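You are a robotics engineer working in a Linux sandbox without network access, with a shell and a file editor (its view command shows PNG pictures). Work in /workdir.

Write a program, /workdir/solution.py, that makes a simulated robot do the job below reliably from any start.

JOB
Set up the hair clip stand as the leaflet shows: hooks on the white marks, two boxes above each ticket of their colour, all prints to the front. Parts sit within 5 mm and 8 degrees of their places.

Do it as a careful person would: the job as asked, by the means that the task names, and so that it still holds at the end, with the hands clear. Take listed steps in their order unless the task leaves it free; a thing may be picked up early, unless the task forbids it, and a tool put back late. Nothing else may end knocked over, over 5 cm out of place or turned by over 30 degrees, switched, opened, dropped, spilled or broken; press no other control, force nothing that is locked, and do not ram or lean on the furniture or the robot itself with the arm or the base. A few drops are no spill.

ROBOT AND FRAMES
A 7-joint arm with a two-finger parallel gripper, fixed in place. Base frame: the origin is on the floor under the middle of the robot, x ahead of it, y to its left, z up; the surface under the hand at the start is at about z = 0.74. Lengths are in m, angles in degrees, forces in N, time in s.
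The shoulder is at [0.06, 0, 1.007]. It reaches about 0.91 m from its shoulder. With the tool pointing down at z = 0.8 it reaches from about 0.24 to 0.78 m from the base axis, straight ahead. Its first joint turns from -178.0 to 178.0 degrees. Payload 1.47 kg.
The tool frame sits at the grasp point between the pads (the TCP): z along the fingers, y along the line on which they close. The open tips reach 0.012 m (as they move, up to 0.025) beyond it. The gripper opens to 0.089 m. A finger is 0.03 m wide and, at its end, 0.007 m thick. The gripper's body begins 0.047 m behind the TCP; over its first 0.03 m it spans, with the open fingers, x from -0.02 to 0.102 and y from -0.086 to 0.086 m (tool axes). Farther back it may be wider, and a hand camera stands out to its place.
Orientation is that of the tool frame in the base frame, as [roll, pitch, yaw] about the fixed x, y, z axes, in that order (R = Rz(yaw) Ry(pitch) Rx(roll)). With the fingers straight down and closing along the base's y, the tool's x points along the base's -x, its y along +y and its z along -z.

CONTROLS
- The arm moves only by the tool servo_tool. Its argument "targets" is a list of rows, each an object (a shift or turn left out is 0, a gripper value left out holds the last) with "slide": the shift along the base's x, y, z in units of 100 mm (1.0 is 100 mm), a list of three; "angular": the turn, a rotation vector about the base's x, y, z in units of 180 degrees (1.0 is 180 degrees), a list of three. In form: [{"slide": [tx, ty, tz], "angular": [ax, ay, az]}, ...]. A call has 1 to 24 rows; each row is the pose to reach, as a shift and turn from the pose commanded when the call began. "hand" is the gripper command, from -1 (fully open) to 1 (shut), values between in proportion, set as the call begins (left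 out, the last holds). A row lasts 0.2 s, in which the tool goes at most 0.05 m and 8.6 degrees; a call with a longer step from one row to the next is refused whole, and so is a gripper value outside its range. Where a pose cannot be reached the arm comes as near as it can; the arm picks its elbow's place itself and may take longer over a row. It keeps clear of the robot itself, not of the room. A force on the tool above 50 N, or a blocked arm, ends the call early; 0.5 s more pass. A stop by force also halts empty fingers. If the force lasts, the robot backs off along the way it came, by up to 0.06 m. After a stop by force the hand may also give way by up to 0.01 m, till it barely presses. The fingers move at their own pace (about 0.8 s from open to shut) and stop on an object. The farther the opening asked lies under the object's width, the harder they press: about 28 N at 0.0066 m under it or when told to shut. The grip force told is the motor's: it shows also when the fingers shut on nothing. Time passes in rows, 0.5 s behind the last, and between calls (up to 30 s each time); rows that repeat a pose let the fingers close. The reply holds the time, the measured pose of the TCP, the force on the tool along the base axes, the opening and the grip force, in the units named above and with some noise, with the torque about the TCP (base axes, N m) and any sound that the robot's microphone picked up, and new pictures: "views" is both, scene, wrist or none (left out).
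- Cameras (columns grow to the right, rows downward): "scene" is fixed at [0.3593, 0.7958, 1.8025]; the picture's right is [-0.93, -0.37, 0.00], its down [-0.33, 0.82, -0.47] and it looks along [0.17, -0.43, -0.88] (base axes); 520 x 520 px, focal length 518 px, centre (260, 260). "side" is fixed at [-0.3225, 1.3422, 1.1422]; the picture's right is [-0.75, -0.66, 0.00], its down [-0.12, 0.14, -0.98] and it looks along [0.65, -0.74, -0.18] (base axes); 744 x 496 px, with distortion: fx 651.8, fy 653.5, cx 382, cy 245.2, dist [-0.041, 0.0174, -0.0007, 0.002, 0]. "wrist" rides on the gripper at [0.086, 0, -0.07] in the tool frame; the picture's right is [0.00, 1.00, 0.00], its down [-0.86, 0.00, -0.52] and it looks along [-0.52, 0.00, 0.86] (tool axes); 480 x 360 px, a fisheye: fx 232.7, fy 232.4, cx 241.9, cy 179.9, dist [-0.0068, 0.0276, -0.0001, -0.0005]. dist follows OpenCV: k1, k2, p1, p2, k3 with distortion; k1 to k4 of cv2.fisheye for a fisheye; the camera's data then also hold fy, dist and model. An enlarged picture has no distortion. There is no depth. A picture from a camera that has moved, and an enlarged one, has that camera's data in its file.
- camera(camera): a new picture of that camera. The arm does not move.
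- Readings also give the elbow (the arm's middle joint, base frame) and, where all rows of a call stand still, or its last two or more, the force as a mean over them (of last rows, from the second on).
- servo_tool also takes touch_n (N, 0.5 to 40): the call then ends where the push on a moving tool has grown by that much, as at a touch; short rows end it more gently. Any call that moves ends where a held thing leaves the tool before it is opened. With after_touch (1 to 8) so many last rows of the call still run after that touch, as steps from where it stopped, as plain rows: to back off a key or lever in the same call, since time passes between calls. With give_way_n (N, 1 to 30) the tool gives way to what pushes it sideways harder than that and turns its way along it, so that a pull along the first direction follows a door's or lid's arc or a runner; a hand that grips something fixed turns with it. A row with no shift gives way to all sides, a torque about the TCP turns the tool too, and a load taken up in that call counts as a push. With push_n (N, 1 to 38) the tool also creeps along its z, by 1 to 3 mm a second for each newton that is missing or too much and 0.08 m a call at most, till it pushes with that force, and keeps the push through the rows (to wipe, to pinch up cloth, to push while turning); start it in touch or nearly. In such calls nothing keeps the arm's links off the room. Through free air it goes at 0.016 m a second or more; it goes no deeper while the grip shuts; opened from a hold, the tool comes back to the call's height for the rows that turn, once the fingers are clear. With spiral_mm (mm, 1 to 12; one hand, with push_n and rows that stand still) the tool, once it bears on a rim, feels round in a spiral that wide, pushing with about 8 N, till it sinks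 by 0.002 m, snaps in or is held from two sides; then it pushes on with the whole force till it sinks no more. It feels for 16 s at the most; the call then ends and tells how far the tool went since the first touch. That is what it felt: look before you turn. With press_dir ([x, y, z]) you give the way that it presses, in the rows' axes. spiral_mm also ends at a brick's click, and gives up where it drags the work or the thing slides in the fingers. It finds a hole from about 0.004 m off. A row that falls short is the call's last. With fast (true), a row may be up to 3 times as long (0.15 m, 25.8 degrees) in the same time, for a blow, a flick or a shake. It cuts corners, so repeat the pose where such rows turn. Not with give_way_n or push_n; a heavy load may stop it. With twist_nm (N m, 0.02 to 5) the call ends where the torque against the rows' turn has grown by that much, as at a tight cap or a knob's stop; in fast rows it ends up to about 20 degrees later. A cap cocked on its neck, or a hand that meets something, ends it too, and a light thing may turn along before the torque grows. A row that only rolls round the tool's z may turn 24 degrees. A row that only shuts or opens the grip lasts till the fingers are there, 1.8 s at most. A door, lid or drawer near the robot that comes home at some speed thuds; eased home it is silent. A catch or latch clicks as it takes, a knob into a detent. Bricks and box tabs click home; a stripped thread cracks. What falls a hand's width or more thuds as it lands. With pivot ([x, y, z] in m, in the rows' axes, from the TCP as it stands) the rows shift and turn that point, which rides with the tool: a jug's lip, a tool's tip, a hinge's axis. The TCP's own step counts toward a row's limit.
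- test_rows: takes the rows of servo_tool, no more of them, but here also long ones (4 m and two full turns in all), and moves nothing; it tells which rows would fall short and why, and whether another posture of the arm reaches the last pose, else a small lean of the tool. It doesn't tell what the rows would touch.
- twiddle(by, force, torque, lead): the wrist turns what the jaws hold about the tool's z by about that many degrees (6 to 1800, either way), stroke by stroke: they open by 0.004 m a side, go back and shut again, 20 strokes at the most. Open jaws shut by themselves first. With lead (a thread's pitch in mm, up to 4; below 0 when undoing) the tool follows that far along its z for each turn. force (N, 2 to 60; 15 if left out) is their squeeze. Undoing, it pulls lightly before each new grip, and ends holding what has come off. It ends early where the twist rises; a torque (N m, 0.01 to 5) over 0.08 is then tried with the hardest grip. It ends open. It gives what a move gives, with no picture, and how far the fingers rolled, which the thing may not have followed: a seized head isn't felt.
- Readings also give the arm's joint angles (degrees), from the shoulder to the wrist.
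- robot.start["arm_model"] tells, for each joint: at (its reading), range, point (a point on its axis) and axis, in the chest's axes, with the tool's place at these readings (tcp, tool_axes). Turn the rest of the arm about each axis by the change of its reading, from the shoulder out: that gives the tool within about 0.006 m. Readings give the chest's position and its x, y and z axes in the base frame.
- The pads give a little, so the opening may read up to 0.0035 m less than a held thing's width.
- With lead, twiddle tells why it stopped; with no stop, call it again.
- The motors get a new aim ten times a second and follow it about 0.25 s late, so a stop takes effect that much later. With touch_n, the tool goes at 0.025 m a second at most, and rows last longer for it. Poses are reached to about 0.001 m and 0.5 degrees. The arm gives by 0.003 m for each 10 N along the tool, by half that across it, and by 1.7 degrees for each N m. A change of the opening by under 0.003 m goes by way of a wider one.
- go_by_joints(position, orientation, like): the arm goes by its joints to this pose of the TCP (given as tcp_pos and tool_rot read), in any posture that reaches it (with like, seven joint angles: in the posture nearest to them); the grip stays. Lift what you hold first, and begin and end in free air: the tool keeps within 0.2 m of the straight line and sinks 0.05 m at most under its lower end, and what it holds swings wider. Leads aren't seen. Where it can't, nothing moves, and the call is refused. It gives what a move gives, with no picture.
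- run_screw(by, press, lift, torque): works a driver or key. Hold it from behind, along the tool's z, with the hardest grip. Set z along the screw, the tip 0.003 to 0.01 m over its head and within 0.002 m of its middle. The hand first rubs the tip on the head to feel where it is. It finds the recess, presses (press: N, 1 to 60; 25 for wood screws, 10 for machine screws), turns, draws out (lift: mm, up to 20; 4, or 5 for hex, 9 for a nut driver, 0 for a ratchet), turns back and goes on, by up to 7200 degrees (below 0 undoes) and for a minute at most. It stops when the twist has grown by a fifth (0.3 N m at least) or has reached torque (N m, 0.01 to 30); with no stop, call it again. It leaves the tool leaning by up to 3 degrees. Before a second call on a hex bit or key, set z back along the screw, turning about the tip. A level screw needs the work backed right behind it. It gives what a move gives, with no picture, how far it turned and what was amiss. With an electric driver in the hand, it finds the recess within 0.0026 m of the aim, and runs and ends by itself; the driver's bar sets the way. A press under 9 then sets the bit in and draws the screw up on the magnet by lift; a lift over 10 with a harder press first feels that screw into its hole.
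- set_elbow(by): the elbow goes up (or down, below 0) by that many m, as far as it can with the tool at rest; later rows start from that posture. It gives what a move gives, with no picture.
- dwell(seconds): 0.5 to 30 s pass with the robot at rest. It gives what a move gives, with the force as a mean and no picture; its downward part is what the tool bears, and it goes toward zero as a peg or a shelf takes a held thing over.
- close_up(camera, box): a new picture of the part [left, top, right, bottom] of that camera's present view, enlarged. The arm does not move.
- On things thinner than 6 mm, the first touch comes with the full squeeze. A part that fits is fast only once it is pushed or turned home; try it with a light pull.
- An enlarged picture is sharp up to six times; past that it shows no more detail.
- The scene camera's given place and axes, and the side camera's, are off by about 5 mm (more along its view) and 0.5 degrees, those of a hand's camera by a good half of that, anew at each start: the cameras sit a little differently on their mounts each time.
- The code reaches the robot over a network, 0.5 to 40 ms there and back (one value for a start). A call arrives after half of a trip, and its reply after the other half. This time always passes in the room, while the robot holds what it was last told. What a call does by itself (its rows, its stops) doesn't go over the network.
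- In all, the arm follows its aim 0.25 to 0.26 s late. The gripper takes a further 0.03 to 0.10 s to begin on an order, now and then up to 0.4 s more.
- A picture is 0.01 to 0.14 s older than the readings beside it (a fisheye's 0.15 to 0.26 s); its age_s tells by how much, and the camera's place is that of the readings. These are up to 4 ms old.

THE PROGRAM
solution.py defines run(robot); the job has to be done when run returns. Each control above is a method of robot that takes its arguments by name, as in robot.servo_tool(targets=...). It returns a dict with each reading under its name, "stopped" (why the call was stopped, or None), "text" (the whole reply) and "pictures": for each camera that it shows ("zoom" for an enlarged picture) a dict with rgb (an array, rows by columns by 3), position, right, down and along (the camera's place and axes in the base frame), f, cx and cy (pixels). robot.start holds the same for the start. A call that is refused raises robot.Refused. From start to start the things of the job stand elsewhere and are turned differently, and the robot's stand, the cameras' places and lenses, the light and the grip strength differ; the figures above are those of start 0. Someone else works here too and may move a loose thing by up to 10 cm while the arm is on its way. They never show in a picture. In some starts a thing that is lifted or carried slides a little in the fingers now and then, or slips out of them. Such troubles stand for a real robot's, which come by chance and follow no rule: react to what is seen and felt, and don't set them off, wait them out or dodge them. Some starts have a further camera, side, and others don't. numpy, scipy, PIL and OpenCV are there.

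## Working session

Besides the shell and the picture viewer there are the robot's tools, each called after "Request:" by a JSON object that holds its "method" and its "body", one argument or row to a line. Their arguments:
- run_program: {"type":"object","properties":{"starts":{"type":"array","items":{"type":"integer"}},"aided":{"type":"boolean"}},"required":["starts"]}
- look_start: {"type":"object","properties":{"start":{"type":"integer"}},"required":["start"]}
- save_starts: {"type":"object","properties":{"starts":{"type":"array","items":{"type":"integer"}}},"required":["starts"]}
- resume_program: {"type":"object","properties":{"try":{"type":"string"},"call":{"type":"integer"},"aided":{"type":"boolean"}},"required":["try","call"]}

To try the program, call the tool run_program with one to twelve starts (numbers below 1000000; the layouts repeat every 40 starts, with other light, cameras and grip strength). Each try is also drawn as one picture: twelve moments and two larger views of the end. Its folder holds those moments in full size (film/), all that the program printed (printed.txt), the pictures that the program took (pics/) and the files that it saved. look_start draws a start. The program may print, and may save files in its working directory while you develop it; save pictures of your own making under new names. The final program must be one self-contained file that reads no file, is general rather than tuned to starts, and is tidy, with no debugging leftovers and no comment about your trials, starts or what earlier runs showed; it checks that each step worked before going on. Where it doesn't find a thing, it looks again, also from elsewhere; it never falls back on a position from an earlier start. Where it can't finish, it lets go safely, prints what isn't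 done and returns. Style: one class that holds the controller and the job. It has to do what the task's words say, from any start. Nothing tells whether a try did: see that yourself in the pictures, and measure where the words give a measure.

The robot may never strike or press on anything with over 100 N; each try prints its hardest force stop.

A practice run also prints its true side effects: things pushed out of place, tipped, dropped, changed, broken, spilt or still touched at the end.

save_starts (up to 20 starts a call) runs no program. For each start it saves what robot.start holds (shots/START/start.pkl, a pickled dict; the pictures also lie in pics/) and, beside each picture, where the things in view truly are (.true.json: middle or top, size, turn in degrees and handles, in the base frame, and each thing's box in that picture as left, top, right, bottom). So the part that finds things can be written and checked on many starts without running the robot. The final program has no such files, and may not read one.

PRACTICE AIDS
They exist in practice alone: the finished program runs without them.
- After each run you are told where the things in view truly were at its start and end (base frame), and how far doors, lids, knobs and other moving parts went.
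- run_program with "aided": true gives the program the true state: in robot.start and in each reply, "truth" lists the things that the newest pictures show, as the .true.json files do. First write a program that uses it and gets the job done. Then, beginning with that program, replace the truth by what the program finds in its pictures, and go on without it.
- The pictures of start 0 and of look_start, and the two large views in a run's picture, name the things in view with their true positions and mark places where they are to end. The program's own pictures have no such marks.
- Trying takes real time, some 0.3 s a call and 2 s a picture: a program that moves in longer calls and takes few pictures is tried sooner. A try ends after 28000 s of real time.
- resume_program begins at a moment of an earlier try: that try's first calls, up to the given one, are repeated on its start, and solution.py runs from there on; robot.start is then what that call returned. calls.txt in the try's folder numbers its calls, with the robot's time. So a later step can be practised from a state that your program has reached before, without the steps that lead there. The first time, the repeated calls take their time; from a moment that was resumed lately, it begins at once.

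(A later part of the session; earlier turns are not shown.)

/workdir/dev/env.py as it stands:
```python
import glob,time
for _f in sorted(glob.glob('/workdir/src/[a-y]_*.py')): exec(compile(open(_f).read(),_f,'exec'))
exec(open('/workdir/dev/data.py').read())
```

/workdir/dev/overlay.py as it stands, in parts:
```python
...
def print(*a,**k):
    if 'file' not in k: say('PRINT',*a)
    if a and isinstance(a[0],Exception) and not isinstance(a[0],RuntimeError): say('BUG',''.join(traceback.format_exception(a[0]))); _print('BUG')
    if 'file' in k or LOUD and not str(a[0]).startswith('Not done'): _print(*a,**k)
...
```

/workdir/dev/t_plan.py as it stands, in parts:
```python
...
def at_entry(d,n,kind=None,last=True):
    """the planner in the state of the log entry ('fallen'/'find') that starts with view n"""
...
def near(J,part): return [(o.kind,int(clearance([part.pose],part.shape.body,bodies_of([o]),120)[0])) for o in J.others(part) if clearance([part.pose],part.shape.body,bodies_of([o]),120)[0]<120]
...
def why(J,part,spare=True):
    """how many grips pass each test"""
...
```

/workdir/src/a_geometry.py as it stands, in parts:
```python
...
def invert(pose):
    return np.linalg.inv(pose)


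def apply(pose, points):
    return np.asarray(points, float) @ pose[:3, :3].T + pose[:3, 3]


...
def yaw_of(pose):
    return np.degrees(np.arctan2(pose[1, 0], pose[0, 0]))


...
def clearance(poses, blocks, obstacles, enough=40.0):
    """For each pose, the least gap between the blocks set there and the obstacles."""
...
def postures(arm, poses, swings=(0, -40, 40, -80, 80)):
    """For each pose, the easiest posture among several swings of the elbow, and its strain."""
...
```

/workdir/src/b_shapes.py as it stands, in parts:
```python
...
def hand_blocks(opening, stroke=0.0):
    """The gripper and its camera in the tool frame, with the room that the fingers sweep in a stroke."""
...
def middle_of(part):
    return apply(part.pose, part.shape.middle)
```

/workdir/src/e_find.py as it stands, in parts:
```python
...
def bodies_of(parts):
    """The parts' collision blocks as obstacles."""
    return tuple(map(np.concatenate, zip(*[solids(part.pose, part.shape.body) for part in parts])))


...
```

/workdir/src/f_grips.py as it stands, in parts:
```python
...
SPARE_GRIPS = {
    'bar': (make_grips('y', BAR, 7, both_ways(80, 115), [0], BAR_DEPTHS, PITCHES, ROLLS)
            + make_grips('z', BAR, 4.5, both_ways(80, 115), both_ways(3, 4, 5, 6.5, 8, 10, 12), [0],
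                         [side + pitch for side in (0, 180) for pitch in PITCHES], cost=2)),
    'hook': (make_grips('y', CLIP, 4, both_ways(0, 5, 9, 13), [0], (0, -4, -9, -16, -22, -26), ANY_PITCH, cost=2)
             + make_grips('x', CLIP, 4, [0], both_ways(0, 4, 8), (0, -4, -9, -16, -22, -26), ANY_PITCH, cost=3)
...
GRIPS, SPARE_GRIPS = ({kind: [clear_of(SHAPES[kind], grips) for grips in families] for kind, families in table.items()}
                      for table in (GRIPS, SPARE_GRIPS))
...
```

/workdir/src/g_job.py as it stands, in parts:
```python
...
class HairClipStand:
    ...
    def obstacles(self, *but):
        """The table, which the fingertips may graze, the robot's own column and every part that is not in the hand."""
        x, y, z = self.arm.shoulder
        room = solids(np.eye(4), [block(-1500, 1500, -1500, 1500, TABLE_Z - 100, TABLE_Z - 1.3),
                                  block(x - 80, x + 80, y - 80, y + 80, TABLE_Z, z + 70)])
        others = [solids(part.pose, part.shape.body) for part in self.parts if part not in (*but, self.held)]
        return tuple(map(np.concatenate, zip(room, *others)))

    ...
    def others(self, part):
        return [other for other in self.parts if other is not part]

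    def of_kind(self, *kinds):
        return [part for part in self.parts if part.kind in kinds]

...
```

```bash
cd /workdir; cat src/f_grips.py; cat src/b_shapes.py; cat dev/t_plan.py
```

```text
# ---------------------------------------------------------------- grips and routes

DOWN = turn('y', 180)
FLIPS = np.eye(4), turn('z', 180)
CLOSING = {'x': turn('z', 90) @ DOWN, 'y': DOWN, 'z': turn('x', 90) @ DOWN}


def straddle(section, reach, depth):
    """For fingers that reach so deep past a point, and a section's rim about that point: the middle and the span
    of what lies between them, and how far the tips overlap the corner that is met first."""
    across, along = section @ reach[:3, 1], section @ unit(reach[:3, 2] * [0, 1, 1])
    across, along = across[along < depth], along[along < depth]
    return (across.min() + across.max()) / 2, np.ptp(across), depth - along[[across.argmin(), across.argmax()]].min()


def make_grips(axis, face, gap, xs, ys, zs, pitches, rolls=(0,), cost=0.0):
    """Ways to pinch the block `face` of a part along one of its axes, with a cost for each, grouped by opening.

    `hold` is the tool's pose in the held part. `reach` is its pose before the fingers close: with a
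    roll, they stand askew, meet the part both at once and tip it into line as they shut.
    """
    width, groups = np.ptp(face[:, 'xyz'.index(axis)]), defaultdict(list)
    tip = fingertip(width)
    pad = np.array(list(itertools.product(np.arange(-14, 15, 2.0), [0], tip - np.arange(1, 36, 2.0))))
    corners = face[[0, 0, 1, 1, 0], 1:2] * [0, 1, 0] + face[[0, 1, 1, 0, 0], 2:] * [0, 0, 1]
    rim = np.concatenate(np.linspace(corners[:-1], corners[1:], 40))
    for y, z, pitch, roll in itertools.product(ys, zs, pitches, rolls):
        level = CLOSING[axis] @ turn('y', pitch) @ shift(z=5 - tip)
        askew, opening, extra = turn('x', roll) @ level, width + 2 * gap, cost
        if roll:
            sine = abs(level[0, 2])
            middle, span, overlap = straddle(rim - [0, y, z], askew, 5 * np.sqrt(1 - sine ** 2) + 15 * sine)
            if overlap < 5:
                continue
            askew, opening = askew @ shift(y=middle), np.ceil(span + 2 * max(2, gap - abs(roll) / 7))
            extra += 1 + abs(roll) / 5 + 2 * max(0, 9 - overlap)
        for point in (shift(x, y, z) for x in xs):
            touching = apply(point @ level, pad)
            touching = touching[inside(touching, face[None])[:, 0]]
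            if len(touching) >= 12:
                total = extra + 100 / len(touching) + np.linalg.norm((touching.mean(0) - face.mean(0))[:2]) / 15
                groups[opening] += [(point @ level @ flip, point @ askew @ flip, total) for flip in FLIPS]
    return [Record(width=width, opening=opening, **dict(zip(('holds', 'reaches', 'costs'), map(np.array, zip(*grips)))))
            for opening, grips in groups.items()]


def all_round(grips, ends):
    """Grips made for a rod along y, spun round it in steps and set on the rod between these ends."""
    _, run, rise = ends[0] - ends[1]
    frame = shift(*ends.mean(0)) @ turn('x', np.degrees(np.arctan2(rise, run)))
    spins = np.array([frame @ turn('y', angle) for angle in range(0, 360, 15)])[:, None]
    return Record(width=grips.width, opening=grips.opening, costs=np.tile(grips.costs, len(spins)),
                  holds=np.concatenate(spins @ grips.holds), reaches=np.concatenate(spins @ grips.reaches))


def clear_of(shape, grips):
    """Those of the grips with which the hand stays clear of the rest of the part."""
    own = solids(np.eye(4), shape.body)
    gaps = [clearance(grips.reaches @ shift(z=-back), hand_blocks(grips.opening), own, 7) for back in (0, 12, 30)]
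    costs = grips.costs + gap_costs(np.min(gaps, axis=0)) / 2
    kept = np.isfinite(costs) & (clearance(grips.holds, hand_blocks(grips.width + 6), own, 2) > 1)
    return Record(width=grips.width, opening=grips.opening, holds=grips.holds[kept], reaches=grips.reaches[kept],
                  costs=costs[kept])


def presses(part):
    """Tool poses with the shut fingertips just over spots of a part's uppermost face, and a cost for each."""
    (low, high), up = BODIES[part.kind], part.pose[2, :3]
    normal = np.sign(up) * (np.arange(3) == np.abs(up).argmax())
    offsets = np.unique(list(itertools.product((0, -0.35, 0.35), repeat=3)) * (high - low) * (normal == 0), axis=0)
    spots = apply(part.pose, (low + high + normal * (high - low)) / 2 + offsets) + [0, 0, PRESS_GAP]
    tools = [turn('z', heading) @ turn('y', lean) @ turn('z', spin) @ DOWN for lean in (0, 25, 45, 60)
             for heading in range(0, 360, 30) for spin in range(0, 360 if lean else 1, 90)]
    corners = [np.round(np.clip(-20 * (part.pose[:3, :3] @ normal) @ tool[:3, :3], -1, 1)) for tool in tools]
    tools = np.array([tool @ shift(*-corner * [15, 7, fingertip(0)]) for tool, corner in zip(tools, corners)])
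    return (np.concatenate([shift(*spot) @ tools for spot in spots]),
            np.repeat(4 * np.linalg.norm(offsets / (high - low + 20), axis=1), len(tools)))


def gap_costs(gaps):
    """What it costs to pass things by so few mm."""
    return np.where(gaps > 1.6, 1.5 * np.maximum(0, 6 / np.maximum(gaps - 0.5, 1) - 1), np.inf)


def lean_costs(poses):
    """What it costs to hold the tool other than straight down."""
    return 1.5 * np.arccos(np.clip(-poses[:, 2, 2], -1, 1)) ** 1.2


def both_ways(*values):
    return sorted({sign * value for value in values for sign in (1, -1)}, key=abs)


BAR, CLIP = block(-135, 135, -4, 4, -11, 11), block(-13, 13, -7.8, 7.8, -26, 0)
BOX, SIGN = block(-28, 28, -8, 8, 0, 72), block(-135, 135, -2, 2, 0, 62)
SHANK, TAB = block(-1.75, 1.75, -35, 35, -1.75, 1.75), block(-28, 28, -1, 1, 72, 100.8)
BODIES = {'bar': BAR, 'hook': CLIP, 'box': BOX, 'sign': SIGN}
PITCHES, ANY_PITCH = both_ways(0, 10, 20, 30, 40, 50), range(0, 360, 10)
ROLLS, BAR_DEPTHS = both_ways(0, 8, 16, 22, 27, 31, 34, 36, 38, 40), (-3, 0, 2, 3.5, 5, 6, 7, 8, 9)
GRIPS = {
    'bar': (make_grips('y', BAR, 7, both_ways(0, 20, 40), [0], BAR_DEPTHS, PITCHES[:9], ROLLS)
            + make_grips('z', BAR, 4.5, both_ways(0, 20, 40), both_ways(3, 4, 5, 6.5, 8, 10, 12), [0],
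                         [side + pitch for side in (0, 180) for pitch in PITCHES[:7]], cost=2)),
    'hook': (make_grips('y', CLIP, 5.5, both_ways(0, 4, 8), [0], (-9, -6, -3), PITCHES)
             + make_grips('y', CLIP, 4, both_ways(3, 7, 11), [0], (-8, -4, 0), both_ways(50, 60, 70), cost=2)),
    'box': (make_grips('x', BOX, 6, [0], both_ways(0, 3, 6, 9, 12), (50, 58, 64, 69), PITCHES)
            + make_grips('x', BOX, 6, [0], both_ways(5, 7, 9, 11), (42, 54), both_ways(40, 50, 60, 70), cost=2)),
    'sign': (make_grips('y', SIGN, 8, both_ways(0, 20, 40), [0], (34, 44, 50), PITCHES)
             + make_grips('y', SIGN, 8, both_ways(0, 40, 60, 80), [0], (52, 56, 59), PITCHES[:5], ROLLS, cost=3)),
}
# Further grips, good enough for turning a part over or for fetching it nearer.
SPARE_GRIPS = {
    'bar': (make_grips('y', BAR, 7, both_ways(80, 115), [0], BAR_DEPTHS, PITCHES, ROLLS)
            + make_grips('z', BAR, 4.5, both_ways(80, 115), both_ways(3, 4, 5, 6.5, 8, 10, 12), [0],
                         [side + pitch for side in (0, 180) for pitch in PITCHES], cost=2)),
    'hook': (make_grips('y', CLIP, 4, both_ways(0, 5, 9, 13), [0], (0, -4, -9, -16, -22, -26), ANY_PITCH, cost=2)
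             + make_grips('x', CLIP, 4, [0], both_ways(0, 4, 8), (0, -4, -9, -16, -22, -26), ANY_PITCH, cost=3)
             + make_grips('z', CLIP, 4, both_ways(0, 6, 12), both_ways(0, 5, 9), [-13], ANY_PITCH, cost=4)
             + [all_round(*make_grips('x', SHANK, 7, [0], (-20, 0, 14), (-1, 2), both_ways(0, 20, 40)), ROD[:2])]),
    'box': (make_grips('x', BOX, 6, [0], both_ways(0, 3, 5, 7, 9), (20, 36, 54), ANY_PITCH, cost=2)
            + make_grips('y', BOX, 6, both_ways(0, 12, 22), [0], (12, 36, 60), ANY_PITCH, cost=2)
            + make_grips('y', TAB, 7, both_ways(0, 18), [0], (84, 92), both_ways(0, 20, 40, 60, 90), cost=4)
            + make_grips('z', BOX, 5, both_ways(0, 12, 22), both_ways(8, 10, 12, 14, 16), [36], ANY_PITCH, cost=3)),
    'sign': (make_grips('z', SIGN, 5, both_ways(0, 35, 70, 105), both_ways(0, 2, 3.5, 7), [31], ANY_PITCH, cost=2)
             + make_grips('y', SIGN, 6, both_ways(80, 100, 120), [0], (15, 31, 47), ANY_PITCH, cost=4)),
}
GRIPS, SPARE_GRIPS = ({kind: [clear_of(SHAPES[kind], grips) for grips in families] for kind, families in table.items()}
                      for table in (GRIPS, SPARE_GRIPS))
RELEASE_GAP = 4.0
GRASP_ERROR = 1.0  # how much nearer than planned the hand may pass things, once it holds a part
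SET_DOWN_GAP = PRESS_GAP = 6.0
BACK_OFF = 60.0
LIFTS = {'bar': 80, 'hook': 60, 'box': 110, 'sign': 70}
BAR_SEAT = shift(0, 30.3, 161)
HOOK_SEAT = shift(z=15)
SIGN_SEAT = shift(0, 55.2, 200)
ROWS = (-7.2, -30.2)
HOLE_PLAY = 4.2
SETTLING = 1.0  # how far a box slides down its rod as it is let go
INSPECTED = list(itertools.product((-110, 110), (-60, 45), (120, 180)))
APPROACHES = {'bar': ((-12, 65), (-2, 26), (0, 24)), 'hook': ((0, 48), (0, 32)), 'sign': ((0, 48), (0, 30))}
NUDGES = dict.fromkeys(APPROACHES, [(0, y, 0) for y in both_ways(0, 1.2, 2.4)]
                       + [(x, y, 0) for y in both_ways(0, 1.2) for x in both_ways(2.5)])
NUDGES['box'] = [(0, 0, 0), (0, 0, -3), (0, 0, 3), (3, 0, 0), (-3, 0, 0)]
# A part that stops this near its place holds there by itself.
NEAR_ENOUGH = {'bar': 12, 'hook': 8, 'box': 8, 'sign': 16}


def list_steps(tickets, remote=()):
    """The leaflet's steps, in their order; each knows the step that carries its part, and the one behind it.

    A row of boxes begins at the remote marks, where the hand needs the most room.
    """
    def step(name, kind, base=None, behind=None, colour=None, **place):
        return Record(name=name, kind=kind, base=base, behind=behind, colour=colour, part=None, trail=[], tries=0,
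                      swing=0, pointed=np.zeros(3), **place)

    bar = step('bar', 'bar')
    hooks = [step(f'hook over the {tickets[x]} ticket', 'hook', bar, x=x) for x in sorted(MARKS, key=abs)]
    rear = [step(f'rear {tickets[hook.x]} box', 'box', hook, None, tickets[hook.x], y=ROWS[0])
            for hook in sorted(hooks, key=lambda hook: hook.x not in remote)]
    front = [step(f'front {box.colour} box', 'box', box.base, box, box.colour, y=ROWS[1]) for box in rear]
    return [bar, *hooks, *rear, *front, step('sign', 'sign')]


def seat_of(step, stand):
    """Where a step's part belongs, in the stand's frame."""
    if step.kind in ('bar', 'sign'):
        return BAR_SEAT if step.kind == 'bar' else SIGN_SEAT
    if step.kind == 'hook':
        bar = apply(invert(stand.pose), step.base.part.pose[:3, 3])
        return shift(bar[0] / 2 + step.x, bar[1], BAR_SEAT[2, 3]) @ HOOK_SEAT
    return on_rod(step, stand, step.y) @ shift(z=-HOLE_PLAY)


def on_rod(step, stand, y):
    """A box's pose in the stand's frame with its hole centred on its hook's rod, or ahead of it."""
    rod = apply(invert(stand.pose) @ step.base.part.pose, ROD)[::-1]
    return shift(np.interp(y, rod[:, 1], rod[:, 0]), y, np.interp(y, rod[:, 1], rod[:, 2]) - HOLE_Z)


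def route_for(step, stand):
    """The poses that a step's part passes through: waiting, lined up, on its way, and in its place."""
    seat = seat_of(step, stand)
    if step.kind == 'box':
        seat = shift(y=-SETTLING) @ seat
        bend, tip = apply(invert(stand.pose) @ step.base.part.pose, ROD)[1:, 1]
        stops = [on_rod(step, stand, y) for y in (tip - 38, tip - 8, tip, bend, seat[1, 3])]
        swing = shift(z=HOLE_Z) @ turn('y', step.swing) @ shift(z=-HOLE_Z)
        return [stand.pose @ stop @ swing for stop in stops + [seat]]
    return [stand.pose @ shift(0, y, z) @ seat for y, z in APPROACHES[step.kind] + ((0, 0),)]


def likely_poses(step, stand):
    """Where a mounted part may be found: a long one may be in at one end only, a hanging one may have slid."""
    seat = stand.pose @ seat_of(step, stand)
    if step.kind in ('bar', 'sign'):
        return [seat] + [seat @ shift(z=9.5) @ turn('y', tilt) for tilt in both_ways(4)]
    along = stand.pose[:3, 0 if step.kind == 'hook' else 1]
    offsets = both_ways(0, 6, 12, 18, 24) + [-30, -36, -42, -48] * (step.kind == 'box')
    return [shift(*offset * along) @ blend(step.part.pose, seat, 0.25) for offset in offsets]


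def misfit(step, stand):
    """How far a step's part is from its place: along what carries it and upward (mm), and turned (degrees)."""
    seat, pose = seat_of(step, stand), invert(stand.pose) @ step.part.pose
    mark = np.zeros(3) if step.kind == 'hook' else step.part.shape.middle
    offset = apply(pose, mark) - apply(seat, mark)
    return offset[1 if step.kind == 'box' else 0], offset[2], difference(pose, seat)[1]


# ---------------------------------------------------------------- shapes

def fingertip(opening):
    """How far the fingertips reach beyond the TCP."""
    return np.sqrt(55 ** 2 - (opening / 2 - 9) ** 2) - 30


def hand_blocks(opening, stroke=0.0):
    """The gripper and its camera in the tool frame, with the room that the fingers sweep in a stroke."""
    pad, inner, tip = opening / 2, (opening - stroke) / 2, fingertip(opening - stroke)
    blocks = [block(-22, 22, -56, 56, -77, -47), block(-40, 40, -56, 56, -175, -77),
              block(-58, -25, -25, 25, -130, -75), block(68, 104, -17, 17, -98, -48),
              block(40, 85, -10, 10, -150, -88)]
    for side in (-1, 1):
        blocks += [block(-15, 15, side * inner, side * (pad + 7.5), tip - 12, tip),
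                   block(-16, 16, side * inner, side * (pad + 12), tip - 38, tip - 12),
                   block(-18, 18, side * inner, side * (pad + 21), tip - 50, tip - 38),
                   block(-14, 14, side * inner, side * (pad + 42), -95, tip - 50)]
    return np.array(blocks)


def inside(points, blocks, margin=0.0):
    """For each point and block, whether the point lies in the block."""
    return ((points[:, None] > blocks[:, 0] - margin) & (points[:, None] < blocks[:, 1] + margin)).all(2)


def make_shape(painted, mirror=(), lines=(), rods=(), unseen=()):
    """A part's model: coloured blocks, and points along the edges that a picture can show.

    mirror lists blocks that are there on both sides of x = 0, rods are (from, to, radius),
    and unseen blocks count for collisions only.
    """
    painted = list(painted) + [(colour, np.sort(b * [side, 1, 1], axis=0)) for colour, b in mirror for side in (-1, 1)]
    blocks = np.array([b for _, b in painted])
    segments = [(a, b, 0, 'line') for a, b in lines]
    segments += [(a, b, side * radius, 'rod') for a, b, radius in rods for side in (-1, 1)]
    for corners in blocks:
        corners = np.array(list(itertools.product(*corners.T)))
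        segments += [(corners[i], corners[i | bit], 0, 'block') for i in range(8) for bit in (1, 2, 4) if not i & bit]
    edges = []
    for a, b, radius, sort in segments:
        span = np.subtract(b, a, dtype=float)
        count = int(np.ceil(1.5 * np.sqrt(np.linalg.norm(span))))
        points = a + (np.arange(count)[:, None] + 0.5) / count * span
        if sort == 'block':
            across = 0.3 * np.eye(3)[span == 0]
            filled = sum(inside(points + np.dot(signs, across), blocks).any(1).astype(int)
                         for signs in itertools.product((-1, 1), repeat=2))
            points = points[(filled % 2 == 1) & (np.linalg.norm(span) > 2.5)]
        edges += [np.r_[point, unit(span), radius, sort == 'line' and a[1] == b[1]] for point in points]
    edges, body = np.array(edges), np.array(list(blocks) + list(unseen))
    middle = (edges[:, :3].min(0) + edges[:, :3].max(0)) / 2
    return Record(blocks=blocks, colours=[colour for colour, _ in painted], body=body, rods=rods,
                  middle=middle, points=edges[:, :3], tangents=edges[:, 3:6], radii=edges[:, 6],
                  on_face=edges[:, 7] > 0)


def ring(radius, y, z):
    points = [(radius * np.cos(a), y, z + radius * np.sin(a)) for a in np.linspace(0, 2 * np.pi, 17)]
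    return list(zip(points, points[1:]))


def band(x):
    corners = [(x, -4, -11), (x, -4, 11), (x, 4, 11), (x, 4, -11)]
    return list(zip(corners, corners[1:] + corners[:1]))


NUMBERS = itertools.count()
MARKS = (-85.0, 0.0, 85.0)
ROD = np.array([(0, -8, -22.8), (0, -78.2, -13.8), (0, -88.8, -9.5)])
HOLE_Z = 88.2

# Every part's front is its -y side. The bar's origin is its middle, a hook's the top of
# its clip, and every other part's the middle of its foot.
SHAPES = {
    'stand': make_shape(
        [('white', block(-150, 150, -70, 75, 0, 10)), ('red', block(-150, 150, -75, -70, 0, 35.7))],
        mirror=[('white', b) for b in (
            block(122.5, 143.2, 34.8, 65.7, 10, 200), block(122.5, 143.2, 46.2, 52.6, 200, 219.5),
            block(122.5, 143.2, 57.8, 65.7, 200, 219.5), block(136.6, 143.2, 52.6, 57.8, 200, 219.5),
            block(122.5, 143.2, 20.4, 34.8, 142.3, 150), block(122.5, 143.2, 20.4, 25.8, 150, 168),
            block(136.6, 143.2, 25.8, 34.8, 150, 168))]),
    'bar': make_shape(
        [('white', block(-4, 4, -4, 4, -11, 11))],
        mirror=[('black', block(4, 81, -4, 4, -11, 11)), ('white', block(81, 89, -4, 4, -11, 11)),
                ('black', block(89, 135, -4, 4, -11, 11))],
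        lines=[line for x in MARKS for side in (-4, 4) for line in band(x + side)]),
    'hook': make_shape(
        [('white', block(-13, 13, -7.8, 7.8, -4, 0)), (None, block(-13, 13, -7.8, -4.2, -28.2, -4)),
         (None, block(-13, 13, 4.2, 7.8, -26.2, -4))],
        rods=[(a, b, 1.75) for a, b in zip(ROD, ROD[1:])],
        unseen=[block(-2, 2, -28, -8, -24, -18), block(-2, 2, -60, -28, -21.5, -14), block(-2, 2, -90, -60, -17.5, -8.5)]),
    'box': make_shape([('own', block(-28, 28, -8, 8, 0, 72)), ('own', block(-28, 28, -1, 1, 72, 100.8))],
                      lines=ring(6.1, -1, HOLE_Z) + ring(6.1, 1, HOLE_Z)),
    'sign': make_shape([('sign', block(-135, 135, -2, 2, 0, 62))]),
    'bar holder': make_shape([('brown', block(-141, 141, -18.5, 18.5, 0, 10))]),
    'hook holder': make_shape([('brown', block(-85, 85, -50, 30, 0, 8)), (None, block(-85, 85, -4, 4, 8, 45))]),
    'carton': make_shape([('brown', block(-33.5, 33.5, -133, 133, 0, 32))]),
    'sign holder': make_shape([('brown', block(-141, 141, -16.5, 16.5, 0, 20))]),
    'leaflet': make_shape([('white', block(-220, 220, -15, 15, 0, 4))],
                          unseen=[block(-230, 230, 21 * k - 22, 150, 0, 47 * (k + 1)) for k in range(6)]),
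}


def new_part(kind, pose, colour=None, score=0.0):
    return Record(number=next(NUMBERS), kind=kind, shape=SHAPES[kind], pose=pose, colour=colour, score=score,
                  mounted=False, astray=False, came_from=pose)


def grounded(shape, pose):
    """The pose shifted so that the shape's middle is over the origin and its lowest point level with that."""
    return shift(*-apply(pose, shape.middle)[:2], -apply(pose, shape.points)[:, 2].min()) @ pose


def middle_of(part):
    return apply(part.pose, part.shape.middle)


exec(open('/workdir/dev/env.py').read())
def settle(p,pose):
    if p.kind=='hook':
        for r in (25,-25,115,-115):
            q=pose@turn('y',(0 if abs(r)<90 else 90*np.sign(r))-r)
            if np.allclose(pose[2,:3],(turn('x',10)@turn('y',r))[2,:3],atol=0.01): pose=shift(*apply(pose,p.shape.middle)-apply(q,p.shape.middle))@q; break
    return shift(z=TABLE_Z-apply(pose,p.shape.points)[:,2].min())@pose
class Off(HairClipStand):
    def __init__(s,d,upto=0):
        L=pickle.load(open(f'/workdir/runs/{d}/log.pkl','rb')); s.arm=L['arm']; s.table=L['table']; s.held=None; s.opening=60; s.n=0
        es=[e for e in L['log'] if e[0]=='find' and e[1][0]<18]; e=es[-1]
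        s.parts=[new_part(*p[:3]) for p in e[3]]+[new_part(*p) for p in e[2]]
        s.stand,=s.of_kind('stand'); s.steps=list_steps(dict(zip(MARKS,BOX_COLOURS)))
        t=np.arange(-1200,1201,10.); g=np.dstack(np.meshgrid(t,t,[TABLE_Z],indexing='ij'))
        m=on_table(g,s.table,10); m[m]=distance_to(g[m]+[0,0,3],bodies_of(s.parts)).min(-1)>15
        s.bare=g[m]; s.free_radius=10*cv2.distanceTransform(m.astype(np.uint8),cv2.DIST_L2,5)[m]
        if 'bare' in L: s.bare,s.free_radius=L['bare'],L['free_radius']
        for st in s.steps[:upto]:
            p=s.loose(st.kind,st.colour)[0]; p.pose=s.stand.pose@seat_of(st,s.stand); p.mounted=True; st.part=p
        s.joints=s.arm.at.copy(); s.joints=s.raised(s.joints,1200)
    def go(s,q):
        w,m=s.way_to(q); s.joints=q; s.worst=min(s.worst,m)
        if m<0.3: raise RuntimeError('no clear way')
    def pick(s,part,route,spare=False):
        s.n=0
        p=s.plan(part,route,s.pick_options(part,spare))
        if not p: raise RuntimeError('no grip')
        s.opening=p.opening; s.go(p.joints); s.costs.append(round(p.cost,1))
        pose=shift(z=s.lift_for(part))@part.pose@p.reach; s.joints=inverse(s.arm,pose[None],s.joints[None])[0][0]
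        s.held,s.hold,s.held_width,s.opening=part,p.hold,p.width,p.width
    def travel(s,pose,q): s.go(q)
    def set_down(s,route):
        s.carry(route); s.held.pose=settle(s.held,route[-1]) if s.held.kind!='sign' else shift(z=-SET_DOWN_GAP)@route[-1]; pose=route[-1]@s.hold@shift(z=-BACK_OFF); s.joints=inverse(s.arm,pose[None],s.joints[None])[0][0]; s.held=None; s.n+=1
    def drag(s,part):
        p=s.plan_drag(part)
        if not p: raise RuntimeError('no drag')
        s.opening=0; s.go(p.joints); s.costs.append(-round(np.linalg.norm(p.move)))
        s.joints=inverse(s.arm,(shift(*p.move)@p.pose@shift(z=-60))[None],s.joints[None])[0][0]; part.pose=shift(*p.move)@part.pose
        if clearance([part.pose],part.shape.body,bodies_of(s.others(part)))[0]>4: part.pose=shift(z=TABLE_Z-apply(part.pose,part.shape.points)[:,2].min())@part.pose
    def sim(s,step):
        s.costs=[]; s.worst=9; t=time.time(); route=route_for(step,s.stand)
        try:
            for _ in range(5):
                part=s.choose(step,route)
                if s.plan(part,route): break
                s.regrip(part,route)
            s.pick(part,route); s.carry(route,130); s.carry(route); r='ok'
        except RuntimeError as e: r='FAIL '+str(e)
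        return f'{r} {[float(c) for c in s.costs]} m{s.worst:.2f} {time.time()-t:.0f}s'
RUNS=['019_start0','019_start1','019_start2','019_start4','019_start5','019_start13','018_start18','018_start25','017_start12','017_start24']
LIE={'bar flat':(0,shift(z=4)@turn('x',90)),'hook up':(2,shift(z=29)@turn('x',12)),'hook side':(2,shift(z=14)@turn('x',8)@turn('y',90)),'hook down':(2,shift(z=1)@turn('x',7)@turn('y',180)),
 'box front up':(6,shift(z=8)@turn('x',-90)),'box back up':(6,shift(z=8)@turn('x',90)),'box edge':(6,shift(z=28)@turn('y',90)),'sign face up':(10,shift(z=2)@turn('x',-90)),'sign face down':(10,shift(z=2)@turn('x',90))}
def drop(J,k,rest,rng,on_base):
    st=J.steps[k]; p=J.loose(st.kind,st.colour)[0]; p.astray=True; rest=shift(*-apply(rest,p.shape.middle)[:2])@rest
    for _ in range(3000):
        if on_base: pose=J.stand.pose@shift(rng.uniform(-110,110),rng.uniform(-50,55),10)@turn('z',rng.uniform(0,360) if st.kind in('hook','box') else rng.normal()*8)@rest
        else: pose=shift(*J.stand.pose[:2,3]+rng.uniform(-280,280,2),TABLE_Z)@turn('z',rng.uniform(0,360))@rest
        if clearance([shift(z=2)@pose],p.shape.body,bodies_of(J.others(p)))[0]>1.5 and on_table(apply(pose,p.shape.points),J.table,10).all() and np.linalg.norm((pose[:3,3]-J.arm.shoulder)[:2])<720: break
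    p.pose=pose; return st
def at_entry(d,n,kind=None,last=True):
    """the planner in the state of the log entry ('fallen'/'find') that starts with view n"""
    J=Off(d); L=pickle.load(open(f'/workdir/runs/{d}/log.pkl','rb'))
    e=[e for e in L['log'] if e[0] in('fallen','find') and e[1][0]==n and e[2] and (not kind or kind in (e[2][0][0],e[2][0][2]))][-1 if last else 0]
    J.parts=[]
    for k,p,c,m in e[3]: J.parts.append(new_part(k,p,c)); J.parts[-1].mounted=m
    part=new_part(*e[2][0]); part.astray=True; J.parts.append(part); J.stand,=J.of_kind('stand')
    t=[l for l in open(f'/workdir/runs/{d}/trace.txt') if 'tickets' in l][0]; c=eval(t.split('tickets')[1]); J.steps=list_steps({0.:c[0],-85.:c[1],85.:c[2]})
    for st in J.steps:
        if st.base and not st.base.part: continue
        seat=J.stand.pose@seat_of(st,J.stand)
        st.part=next((p for p in J.of_kind(st.kind) if p.mounted and np.linalg.norm(middle_of(p)-apply(seat,p.shape.middle))<12),None)
    J.step=next(st for st in J.steps if not st.part and st.kind==part.kind and st.colour==part.colour)
    return J,part
def near(J,part): return [(o.kind,int(clearance([part.pose],part.shape.body,bodies_of([o]),120)[0])) for o in J.others(part) if clearance([part.pose],part.shape.body,bodies_of([o]),120)[0]<120]
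def logs_by_layout():
    out={}
    for f in sorted(glob.glob('/workdir/runs/0[1-9]*_start*/log.pkl')):
        if int(f.split('/')[-2][:3])>=17: out[int(f.split('start')[1].split('/')[0])%40]=f
    return out
class Nom(Off):
    """the planner on a layout, from the true places"""
    def __init__(s,n,seed=0):
        s.arm=read_arm(pickle.load(open(f'/workdir/shots/{n}/start.pkl','rb'))); s.held=None; s.opening=60; s.n=0
        s.parts=true_parts(things(n)); rng=np.random.default_rng(n+seed)
        for p,c in zip(s.of_kind('box'),rng.permutation(BOX_COLOURS*2)): p.colour=str(c)
        def add(kind,xy,yaw):
            if not s.of_kind(kind): s.parts.append(new_part(kind,shift(*xy,TABLE_Z)@turn('z',yaw)))
        B=s.of_kind('box'); add('carton',np.mean([b.pose[:2,3] for b in B],0),yaw_of(B[0].pose))
        g,=s.of_kind('sign'); add('sign holder',g.pose[:2,3],yaw_of(g.pose))
        H=[h for h in s.of_kind('hook') if middle_of(h)[2]>765]; add('hook holder',np.mean([h.pose[:2,3] for h in H],0),yaw_of(H[0].pose))
        for h in s.of_kind('hook'):
            if middle_of(h)[2]<765: h.pose=shift(*middle_of(h)[:2],TABLE_Z)@turn('z',yaw_of(h.pose))@shift(0,42,29)@turn('x',12)
        f=logs_by_layout().get(n); s.known=bool(f)
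        if f:
            L=pickle.load(open(f,'rb')); s.table=L['table']; s.parts+=[new_part(*p) for p in L['parts'] if p[0] in('leaflet','bar holder') and not s.of_kind(p[0])]
        else:
            s.table=cv2.convexHull(np.float32([p.pose[:2,3]+d for p in s.parts for d in itertools.product((-130,130),repeat=2)]))[:,0]
        s.stand,=s.of_kind('stand'); s.steps=list_steps(dict(zip(MARKS,BOX_COLOURS)),s.remote_marks())
        t=np.arange(-1200,1201,10.); g=np.dstack(np.meshgrid(t,t,[TABLE_Z],indexing='ij'))
        m=on_table(g,s.table,10); m[m]=distance_to(g[m]+[0,0,3],bodies_of(s.parts)).min(-1)>15
        s.bare=g[m]; s.free_radius=10*cv2.distanceTransform(m.astype(np.uint8),cv2.DIST_L2,5)[m]
        s.joints=s.raised(s.arm.at.copy(),1200)
    def whole(s):
        out=[]
        for st in s.steps:
            if st.kind=='box': s.choose_swing(st)
            r=s.sim(st); p=s.held or s.loose(st.kind,st.colour)[0]
            if s.held: s.joints=inverse(s.arm,(route_for(st,s.stand)[-1]@s.hold@shift(z=-60))[None],s.joints[None])[0][0]
            s.held=None; p.pose=s.stand.pose@seat_of(st,s.stand); p.mounted=True; st.part=p
            r=r.replace('ok ','').rsplit(' ',2); out.append(r[0]+(f's{st.swing}' if st.swing else '')+(r[1] if s.worst<0.7 else ''))
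        return ' '.join(out)
def why(J,part,spare=True):
    """how many grips pass each test"""
    lift=J.lift_for(part)
    for g in GRIPS[part.kind]+SPARE_GRIPS[part.kind]*spare:
        P=part.pose@g.reaches; n=[len(P)]
        P=P[(P[:,2,2]<-0.45)]; n.append(len(P))
        P=P[np.linalg.norm(P[:,:3,3]-150*P[:,:3,2]-J.arm.shoulder,axis=1)<750]; n.append(len(P))
        if len(P): P=P[np.isfinite(postures(J.arm,P)[1])]
        n.append(('ik',len(P)))
        if len(P): P=P[clearance(P,hand_blocks(g.opening,g.opening-g.width),J.obstacles(part),8)>1.6]
        n.append(('others',len(P)))
        if len(P): P=P[clearance(P,hand_blocks(g.opening),J.obstacles(),8)>1.6]
        n.append(('self',len(P)))
        for name,f in [(b,lambda P,b=b:P@shift(z=-b)) for b in (12,30,60)]+[('lift',lambda P:shift(z=lift)@P)]:
            if len(P): P=P[clearance(f(P),hand_blocks(g.opening),J.obstacles(),8)>1.6]
            n.append((name,len(P)))
        if len(P): n.append(('rate',int(np.isfinite(J.rate(np.stack([P@shift(z=-60),P,shift(z=lift)@P],1),hand_blocks(g.opening),J.obstacles())[0]).sum())))
        print('  ',part.kind,g.width,*[x if isinstance(x,int) else f'{x[0]}:{x[1]}' for x in n])
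```

```bash
cd /workdir; grep -n "ERR\|rror\|no way\|drag\|give\|fallen" runs/033_start35/trace.txt | tail -20 | cut -c1-200; cat > /tmp/q.py <<'E'
exec(open('/workdir/dev/t_plan.py').read())
J,part=at_entry('033_start35',51)
print(np.round(part.pose,2), near(J,part))
why(J,part)
for o in J.of_kind('leaflet','stand','hook holder'): print(o.kind, np.round(o.pose[:3,3]), round(yaw_of(o.pose)), np.round(apply(invert(o.pose),middle_of(part))))
print(J.arm.shoulder)
E
python3 /tmp/q.py; ls runs/033_start35 runs/033_start35/film
```

```text
288:[1265] fallen sign [ 675.9 -226.4  742.3] [ -90.1    0.  -178.4] s=0.93/645 c=0.77 ERR [ 0.1 -0.3  0.4] y-178 t90 v 212 7
289:[1265]   fit sign [ 675.9 -226.4  742. ] [ -90.     0.  -178.4] s=0.92/645 d [-0. -0. -0.] [-0.  0.  0.] v [212, 213, 214] ERR [ 0.1 -0.   0.4] y-178 t90
299:[1292] found sign holder [ 579.7 -281.8  748.3] [ -0.1   0.1 178.4] s=0.82/332 c=1.42 v 219 ERR [-0.7 -0.2 -1.7] y-2 t0
301:[1292] fallen sign [ 694.  -210.4  742.2] [90.3 -0.1  1.6] s=0.97/291 c=0.69 ERR [-0.   0.2  0.4] y-178 t90 v 219 3
303:[1310] fallen sign [ 694.1 -210.3  742.3] [ -90.2    0.1 -178.4] s=0.92/684 c=0.86 ERR [-0.1 -0.3  0.3] y-178 t90 v 219 7
304:[1310]   fit sign [ 694.2 -210.3  742. ] [ -90.     0.  -178.4] s=0.92/684 d [-0.1 -0.  -0. ] [-0.  0.  0.] v [219, 220, 221] ERR [-0.2 -0.   0.3] y-178 t90
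308:[1322]   fit sign [ 693.3 -210.4  742. ] [  90.     0.  -178.4] s=1.00/102 d [ 0.9  0.  -0.1] [-0.  -0.1 -0. ] v [226, 227] ERR [ 0.7  0.  -0.4] y-178 t90
316:[1350] found sign holder [ 579.2 -281.5  749. ] [ 0.   0.1 -1.6] s=0.63/326 c=1.02 v 228 ERR [ 0.2  0.5 -1. ] y-2 t0
318:[1350] fallen sign [ 499.3 -279.4  762.1] [-89.6  -0.2  38.4] s=1.00/322 c=0.87 ERR [-0.  -0.1 -0.5] y-142 t90 v 228 3
320:[1368] fallen sign [ 499.4 -279.4  761.9] [-89.7  -0.2  38.4] s=0.97/796 c=0.87 ERR [ 0.   0.1 -0.5] y-142 t90 v 228 7
323:[1383]   fit sign [ 499.7 -279.2  761.9] [  89.7    0.2 -141.3] s=0.88/210 d [-0.5  0.  -0.1] [-0.   0.3  0. ] v [235, 236] ERR [-0.4 -0.1 -0.6] y-142 t90
337:[1398]   fit sign [ 421.4  123.5 1149. ] [-0.1  0.1 72.6] s=0.81/84 d [-0. -0. -0.] [-0.  0.  0.] v [237, 238] ERR [ 1.5  0.1 -7. ] y73 t4
338:[1398]   fit stand [562.  155.1 850. ] [-0.1 -0.  72.6] s=0.81/330 d [ 0.5 -0.  -0. ] [-0. -0.  0.] v [237] ERR [ 0.1  0.1 -0. ] y72 t0
340:[1401]   fit sign [ 508.9  171.6 1020. ] [-0.1  0.1 72.6] s=0.74/80 d [-0. -0. -0.] [-0.  0.  0.] v [239, 240] ERR [ 1.8 -0.4 -7. ] y73 t4
341:[1401]   fit stand [562.1 154.9 850. ] [-0.1 -0.  72.5] s=0.82/515 d [-0.1 -0.2 -0. ] [ 0.  -0.  -0.1] v [239, 240] ERR [-0.  -0.2 -0. ] y72 t0
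351:[1422]   fit sign [508.9 171.1 981.1] [ 0.2  4.2 72.6] s=0.91/146 d [ 0.6 -0.6  0. ] [-0.   0.   0.2] v [247, 248] ERR [1.  0.4 0.1] y73 t4
356:[1430]   fit sign [ 508.5  171.1 1148.5] [ 0.   0.  72.5] s=0.84/55 d [-0.   0.2  0. ] [ 0.   0.  -0.1] v [249, 250] ERR [-0.   0.5  0.5] y73 t0
357:[1430]   fit stand [562.3 154.5 850. ] [-0.1 -0.  72.5] s=0.81/301 d [-0.  -0.6 -0. ] [ 0.   0.  -0.1] v [249] ERR [-0.4 -0.4 -0. ] y72 t0
358:[1432]   fit sign [ 509.7  170.7 1018.9] [ 0.   0.  72.4] s=0.96/55 d [-0.   0.1 -0. ] [ 0.   0.  -0.1] v [251, 252] ERR [-0.3  0.2 -0.1] y73 t0
359:[1432]   fit stand [561.7 154.8 850. ] [-0.1 -0.  72.6] s=0.90/436 d [0.2 0.7 0. ] [0.  0.  0.1] v [251, 252] ERR [-0.3  0.3 -0. ] y72 t0
[[ -0.99  -0.    -0.12 627.06]
 [  0.12  -0.01  -0.99 383.15]
 [  0.    -1.     0.01 748.35]
 [  0.     0.     0.     1.  ]] [('stand', 85), ('leaflet', 73), ('bar holder', 108), ('hook holder', 85), ('hook', 107)]
   hook 15.6 258 0 0 ik:0 others:0 self:0 12:0 30:0 60:0 lift:0
   hook 15.6 132 0 0 ik:0 others:0 self:0 12:0 30:0 60:0 lift:0
   hook 15.6 762 0 0 ik:0 others:0 self:0 12:0 30:0 60:0 lift:0
   hook 26.0 1810 458 248 ik:234 others:0 self:0 12:0 30:0 60:0 lift:0
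   hook 26.0 104 0 0 ik:0 others:0 self:0 12:0 30:0 60:0 lift:0
   hook 3.5 228 60 20 ik:20 others:0 self:0 12:0 30:0 60:0 lift:0
stand [562. 155. 740.] 73 [252.   9.  48.]
leaflet [743. 548. 741.] -92 [ 154. -110.   48.]
hook holder [439. 439. 739.] 10 [181. -73.  49.]
[  60.     0.1 1007.2]
runs/033_start35:
calls.txt
film
film.png
log.pkl
pics
printed.txt
solution.py
trace.txt

runs/033_start35/film:
00_0s.png
01_41s.png
02_97s.png
03_152s.png
04_217s.png
05_350s.png
06_498s.png
07_761s.png
08_898s.png
09_1062s.png
10_1307s.png
11_1449s.png
```

```bash
cd /workdir; for r in 033_start31 033_start35; do echo == $r; cat runs/$r/printed.txt | cut -c1-160 | tail -22; grep -c . runs/$r/trace.txt; done; grep -n "no way\|fallen hook" runs/033_start35/trace.txt | cut -c1-160
```

```text
== 033_start31
DONE 1642s b1 h1 h4 h2 b2 b2 b1 b1 b3 b3 s2
566
== 033_start35
GAVE UP hook over the purple ticket
GAVE UP rear purple box
GAVE UP front purple box
GAVE UP hook over the pink ticket
GAVE UP rear pink box
GAVE UP front pink box
GAVE UP hook over the orange ticket
GAVE UP rear orange box
GAVE UP front orange box
DONE 1449s b3 h6 h6 h6 b6 b6 b6 b6 b6 b6 s3
373
109:[284] fallen hook [625.5 386.5 782. ] [-94.7 -24.3  83.8] s=0.83/182 c=0.44 ERR [-13.2   0.5   2.3] y172 t90 v 51 3
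112:[312] fallen hook [628.9 397.4 788.3] [-89.6  -0.2 173.1] s=0.78/750 c=0.50 ERR [ 0.  -0.3  0.6] y172 t90 v 51 7
115:[312] PRINT there is no way to get at the hook
119:[340] fallen hook [720.3 396.7 844.5] [ -2.5 -42.2  -1.3] s=0.54/287 c=0.76 ERR [105.6   1.7 -19.5] y172 t90 v 58 3
121:[365] fallen hook [628.9 397.4 787.9] [-90.1  -0.1 172.3] s=0.82/866 c=0.67 ERR [0.1 0.1 0.6] y172 t90 v 58 7
124:[365] PRINT there is no way to get at the hook
131:[399] fallen hook [629.  397.4 788.9] [-91.1  -0.2 172.2] s=0.82/364 c=0.68 ERR [-0.1 -0.9  0.6] y172 t90 v 71 3
133:[422] fallen hook [629.  397.3 788.5] [-90.2  -0.2 172.3] s=0.78/905 c=0.68 ERR [-0.1 -0.5  0.7] y172 t90 v 71 7
136:[422] PRINT there is no way to get at the hook
147:[459] fallen hook [603.5 405.9 789.3] [-127.6    1.9   71.3] s=0.54/280 c=0.58 ERR [ -0.7 -17.3  20.3] y172 t90 v 84 3
149:[484] fallen hook [603.7 404.4 785.1] [-131.1   -1.9   72.5] s=0.46/883 c=0.58 ERR [ -1.6 -15.   21.5] y172 t90 v 84 7
151:[509] fallen hook [605.6 403.5 782.5] [-129.1    0.5   78.2] s=0.50/534 c=0.58 ERR [  0.7 -10.9  22.2] y172 t90 v 84 7
153:[535] fallen hook [686.9 315.5 835.4] [141.5  18.8 -94.1] s=0.75/119 c=0.51 ERR [ 58.7  -6.3 -94.5] y172 t90 v 95 3
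157:[586] fallen hook [702.1 316.8 828.9] [125.7  16.  -91.4] s=0.62/231 c=0.29 ERR [ 65.1   5.9 -96.7] y172 t90 v 95 7
160:[607] fallen hook [629.1 397.4 789.3] [-90.6  -0.2 172.5] s=0.84/342 c=0.71 ERR [-0.1 -1.3  0.6] y172 t90 v 106 3
162:[627] fallen hook [629.  397.3 788.6] [-90.2  -0.  172.5] s=0.76/879 c=0.71 ERR [-0.1 -0.6  0.7] y172 t90 v 106 7
165:[627] PRINT there is no way to get at the hook
169:[656] fallen hook [628.9 397.3 789. ] [-90.2  -0.2 173.2] s=0.79/394 c=0.81 ERR [ 0.  -1.   0.7] y172 t90 v 113 3
171:[677] fallen hook [628.9 397.5 788.2] [-90.1  -0.1 172.5] s=0.79/914 c=0.81 ERR [ 0.1 -0.2  0.5] y172 t90 v 113 7
174:[677] PRINT there is no way to get at the hook
178:[700] fallen hook [629.1 397.4 786.7] [-89.8  -0.2 172.9] s=0.75/346 c=0.60 ERR [-0.1  1.3  0.6] y172 t90 v 120 3
180:[726] fallen hook [629.  397.3 787.6] [-90.   -0.2 173. ] s=0.76/886 c=0.60 ERR [-0.1  0.4  0.7] y172 t90 v 120 7
183:[726] PRINT there is no way to get at the hook
190:[770] fallen hook [629.  397.5 788.6] [-90.3  -0.2 172. ] s=0.80/360 c=0.65 ERR [-0.1 -0.6  0.4] y172 t90 v 133 3
192:[795] fallen hook [629.  397.3 788.4] [-90.1  -0.1 172.1] s=0.78/905 c=0.65 ERR [-0.1 -0.4  0.6] y172 t90 v 133 7
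195:[795] PRINT there is no way to get at the hook
206:[828] fallen hook [602.7 406.1 789.1] [-127.7   -7.9   54.9] s=0.53/279 c=0.55 ERR [ -8.2 -17.8  19.3] y172 t90 v 146 3
212:[913] fallen hook [707.5 316.2 827.9] [ 55.9 -15.8  87. ] s=0.72/120 c=0.48 ERR [-63.8   2.9 101.8] y172 t90 v 157 3
216:[966] fallen hook [706.8 316.3 828.6] [ 56.2 -16.5  86.7] s=0.65/229 c=0.27 ERR [-62.4   4.7 102.2] y172 t90 v 157 7
225:[996] fallen hook [628.2 397.8 787.7] [-91.1   0.4 174. ] s=0.76/285 c=0.60 ERR [0.8 0.3 0.3] y172 t90 v 170 3
227:[1022] fallen hook [628.9 397.8 787.8] [-90.   -0.5 172.7] s=0.78/803 c=0.56 ERR [0.1 0.2 0.2] y172 t90 v 170 7
230:[1022] PRINT there is no way to get at the hook
234:[1053] fallen hook [630.  398.9 788.2] [-88.5  -1.7 172.9] s=0.75/367 c=0.62 ERR [-0.9 -0.3 -1. ] y172 t90 v 177 3
236:[1078] fallen hook [628.9 397.4 788. ] [-90.   -0.1 172.5] s=0.76/887 c=0.62 ERR [ 0.  -0.   0.7] y172 t90 v 177 7
239:[1078] PRINT there is no way to get at the hook
246:[1121] fallen hook [629.  397.4 788.5] [-90.1  -0.  171.2] s=0.80/360 c=0.64 ERR [-0.1 -0.5  0.6] y172 t90 v 190 3
248:[1146] fallen hook [629.  397.3 788.5] [-90.   -0.2 172.3] s=0.79/905 c=0.64 ERR [-0.1 -0.5  0.7] y172 t90 v 190 7
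251:[1146] PRINT there is no way to get at the hook
```

View /workdir/runs/033_start35/film.png

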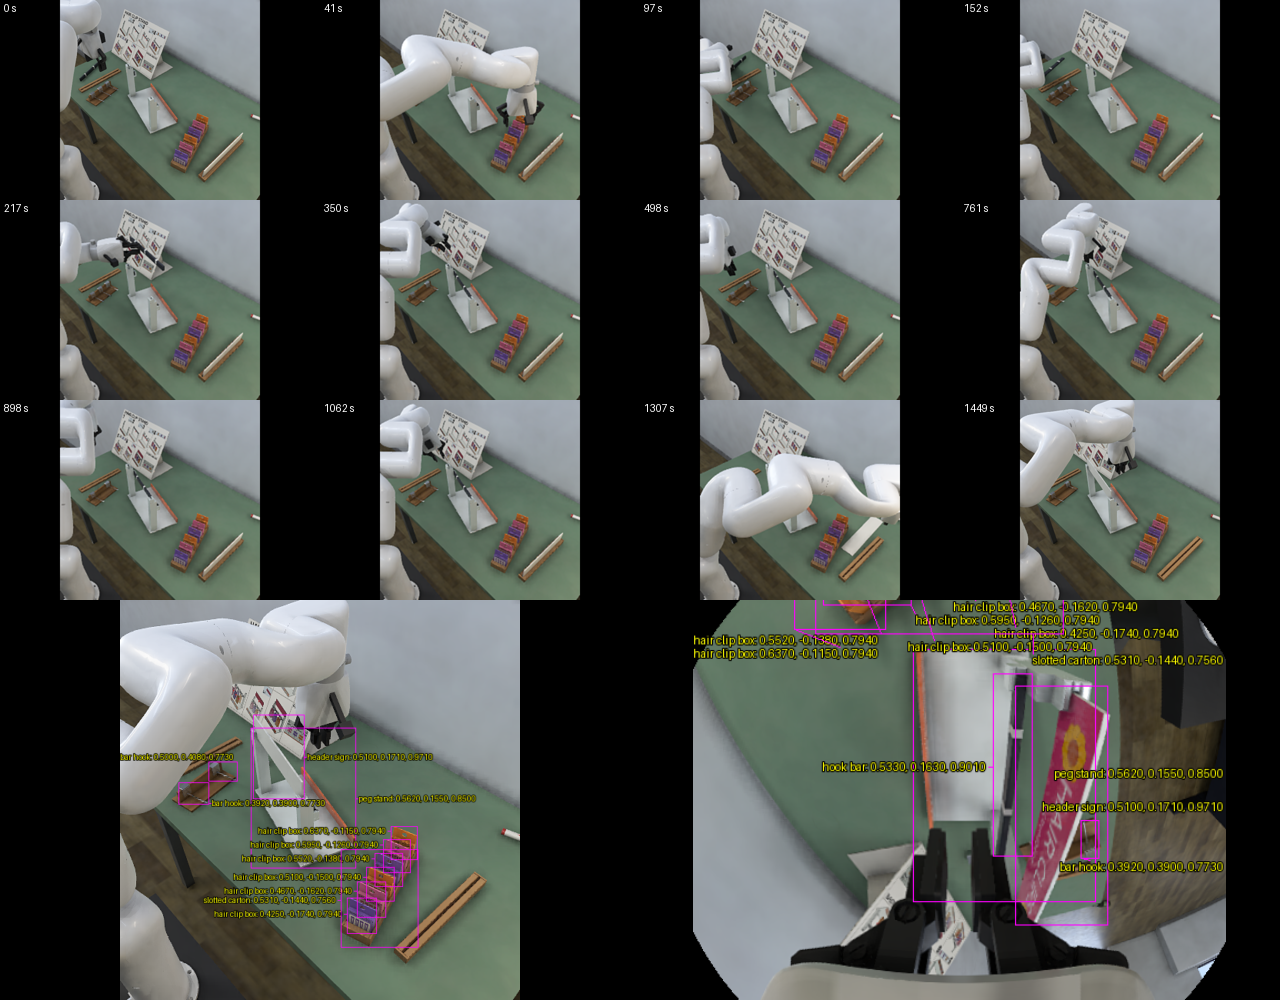

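```bash
cd /workdir; cat >> /tmp/q.py <<'E'
for g in SPARE_GRIPS['hook'][1::2]:
    P=part.pose@g.reaches; P=P[(P[:,2,2]<-0.3)]
    P=P[np.isfinite(postures(J.arm,P)[1])]
    H=hand_blocks(g.opening,g.opening-g.width)
    C={o.kind+str(o.number):clearance(P,H,bodies_of([o]),30) for o in J.others(part)}
    C['table']=clearance(P,H,J.obstacles(*J.parts),30)
    print(g.width,len(P),{k:int((v<1.6).sum()) for k,v in C.items() if (v<1.6).any()})
print([(o.kind,np.round(middle_of(o)),o.mounted) for o in J.parts if o.kind!='box'])
E
python3 /tmp/q.py | tail -4; sed -n 1,210p src/a_geometry.py | grep -n "def "
```

```text
[  60.     0.1 1007.2]
26.0 292 {'stand17': 292, 'bar29': 174, 'table': 248}
3.5 20 {'stand17': 20, 'bar29': 16, 'table': 6}
[('stand', array([562., 155., 850.]), False), ('leaflet', array([743., 548., 743.]), False), ('carton', array([ 531., -144.,  756.]), False), ('sign holder', array([ 579., -281.,  749.]), False), ('sign', array([ 579., -281.,  775.]), False), ('bar holder', array([506., 540., 745.]), False), ('bar', array([533., 163., 901.]), True), ('hook holder', array([440., 429., 762.]), False), ('hook', array([500., 408., 775.]), False), ('hook', array([391., 390., 774.]), False), ('hook', array([629., 397., 788.]), False)]
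20:def shift(x=0.0, y=0.0, z=0.0):
26:def turn(axis, degrees):
32:def from_step(step):
39:def to_step(pose):
43:def invert(pose):
47:def apply(pose, points):
51:def unit(vectors):
55:def difference(a, b):
61:def yaw_of(pose):
65:def blend(a, b, share):
69:def spread_out(points, spacing):
78:def block(x0, x1, y0, y1, z0, z1):
83:def solids(pose, blocks):
91:def distance_to(points, obstacles):
99:def clearance(poses, blocks, obstacles, enough=40.0):
123:def hidden(points, eye, blocks):
135:def read_arm(start):
146:def forward(arm, joints):
160:def inverse(arm, poses, joints):
183:def postures(arm, poses, swings=(0, -40, 40, -80, 80)):
201:def arm_clearance(arm, joints, obstacles):
```

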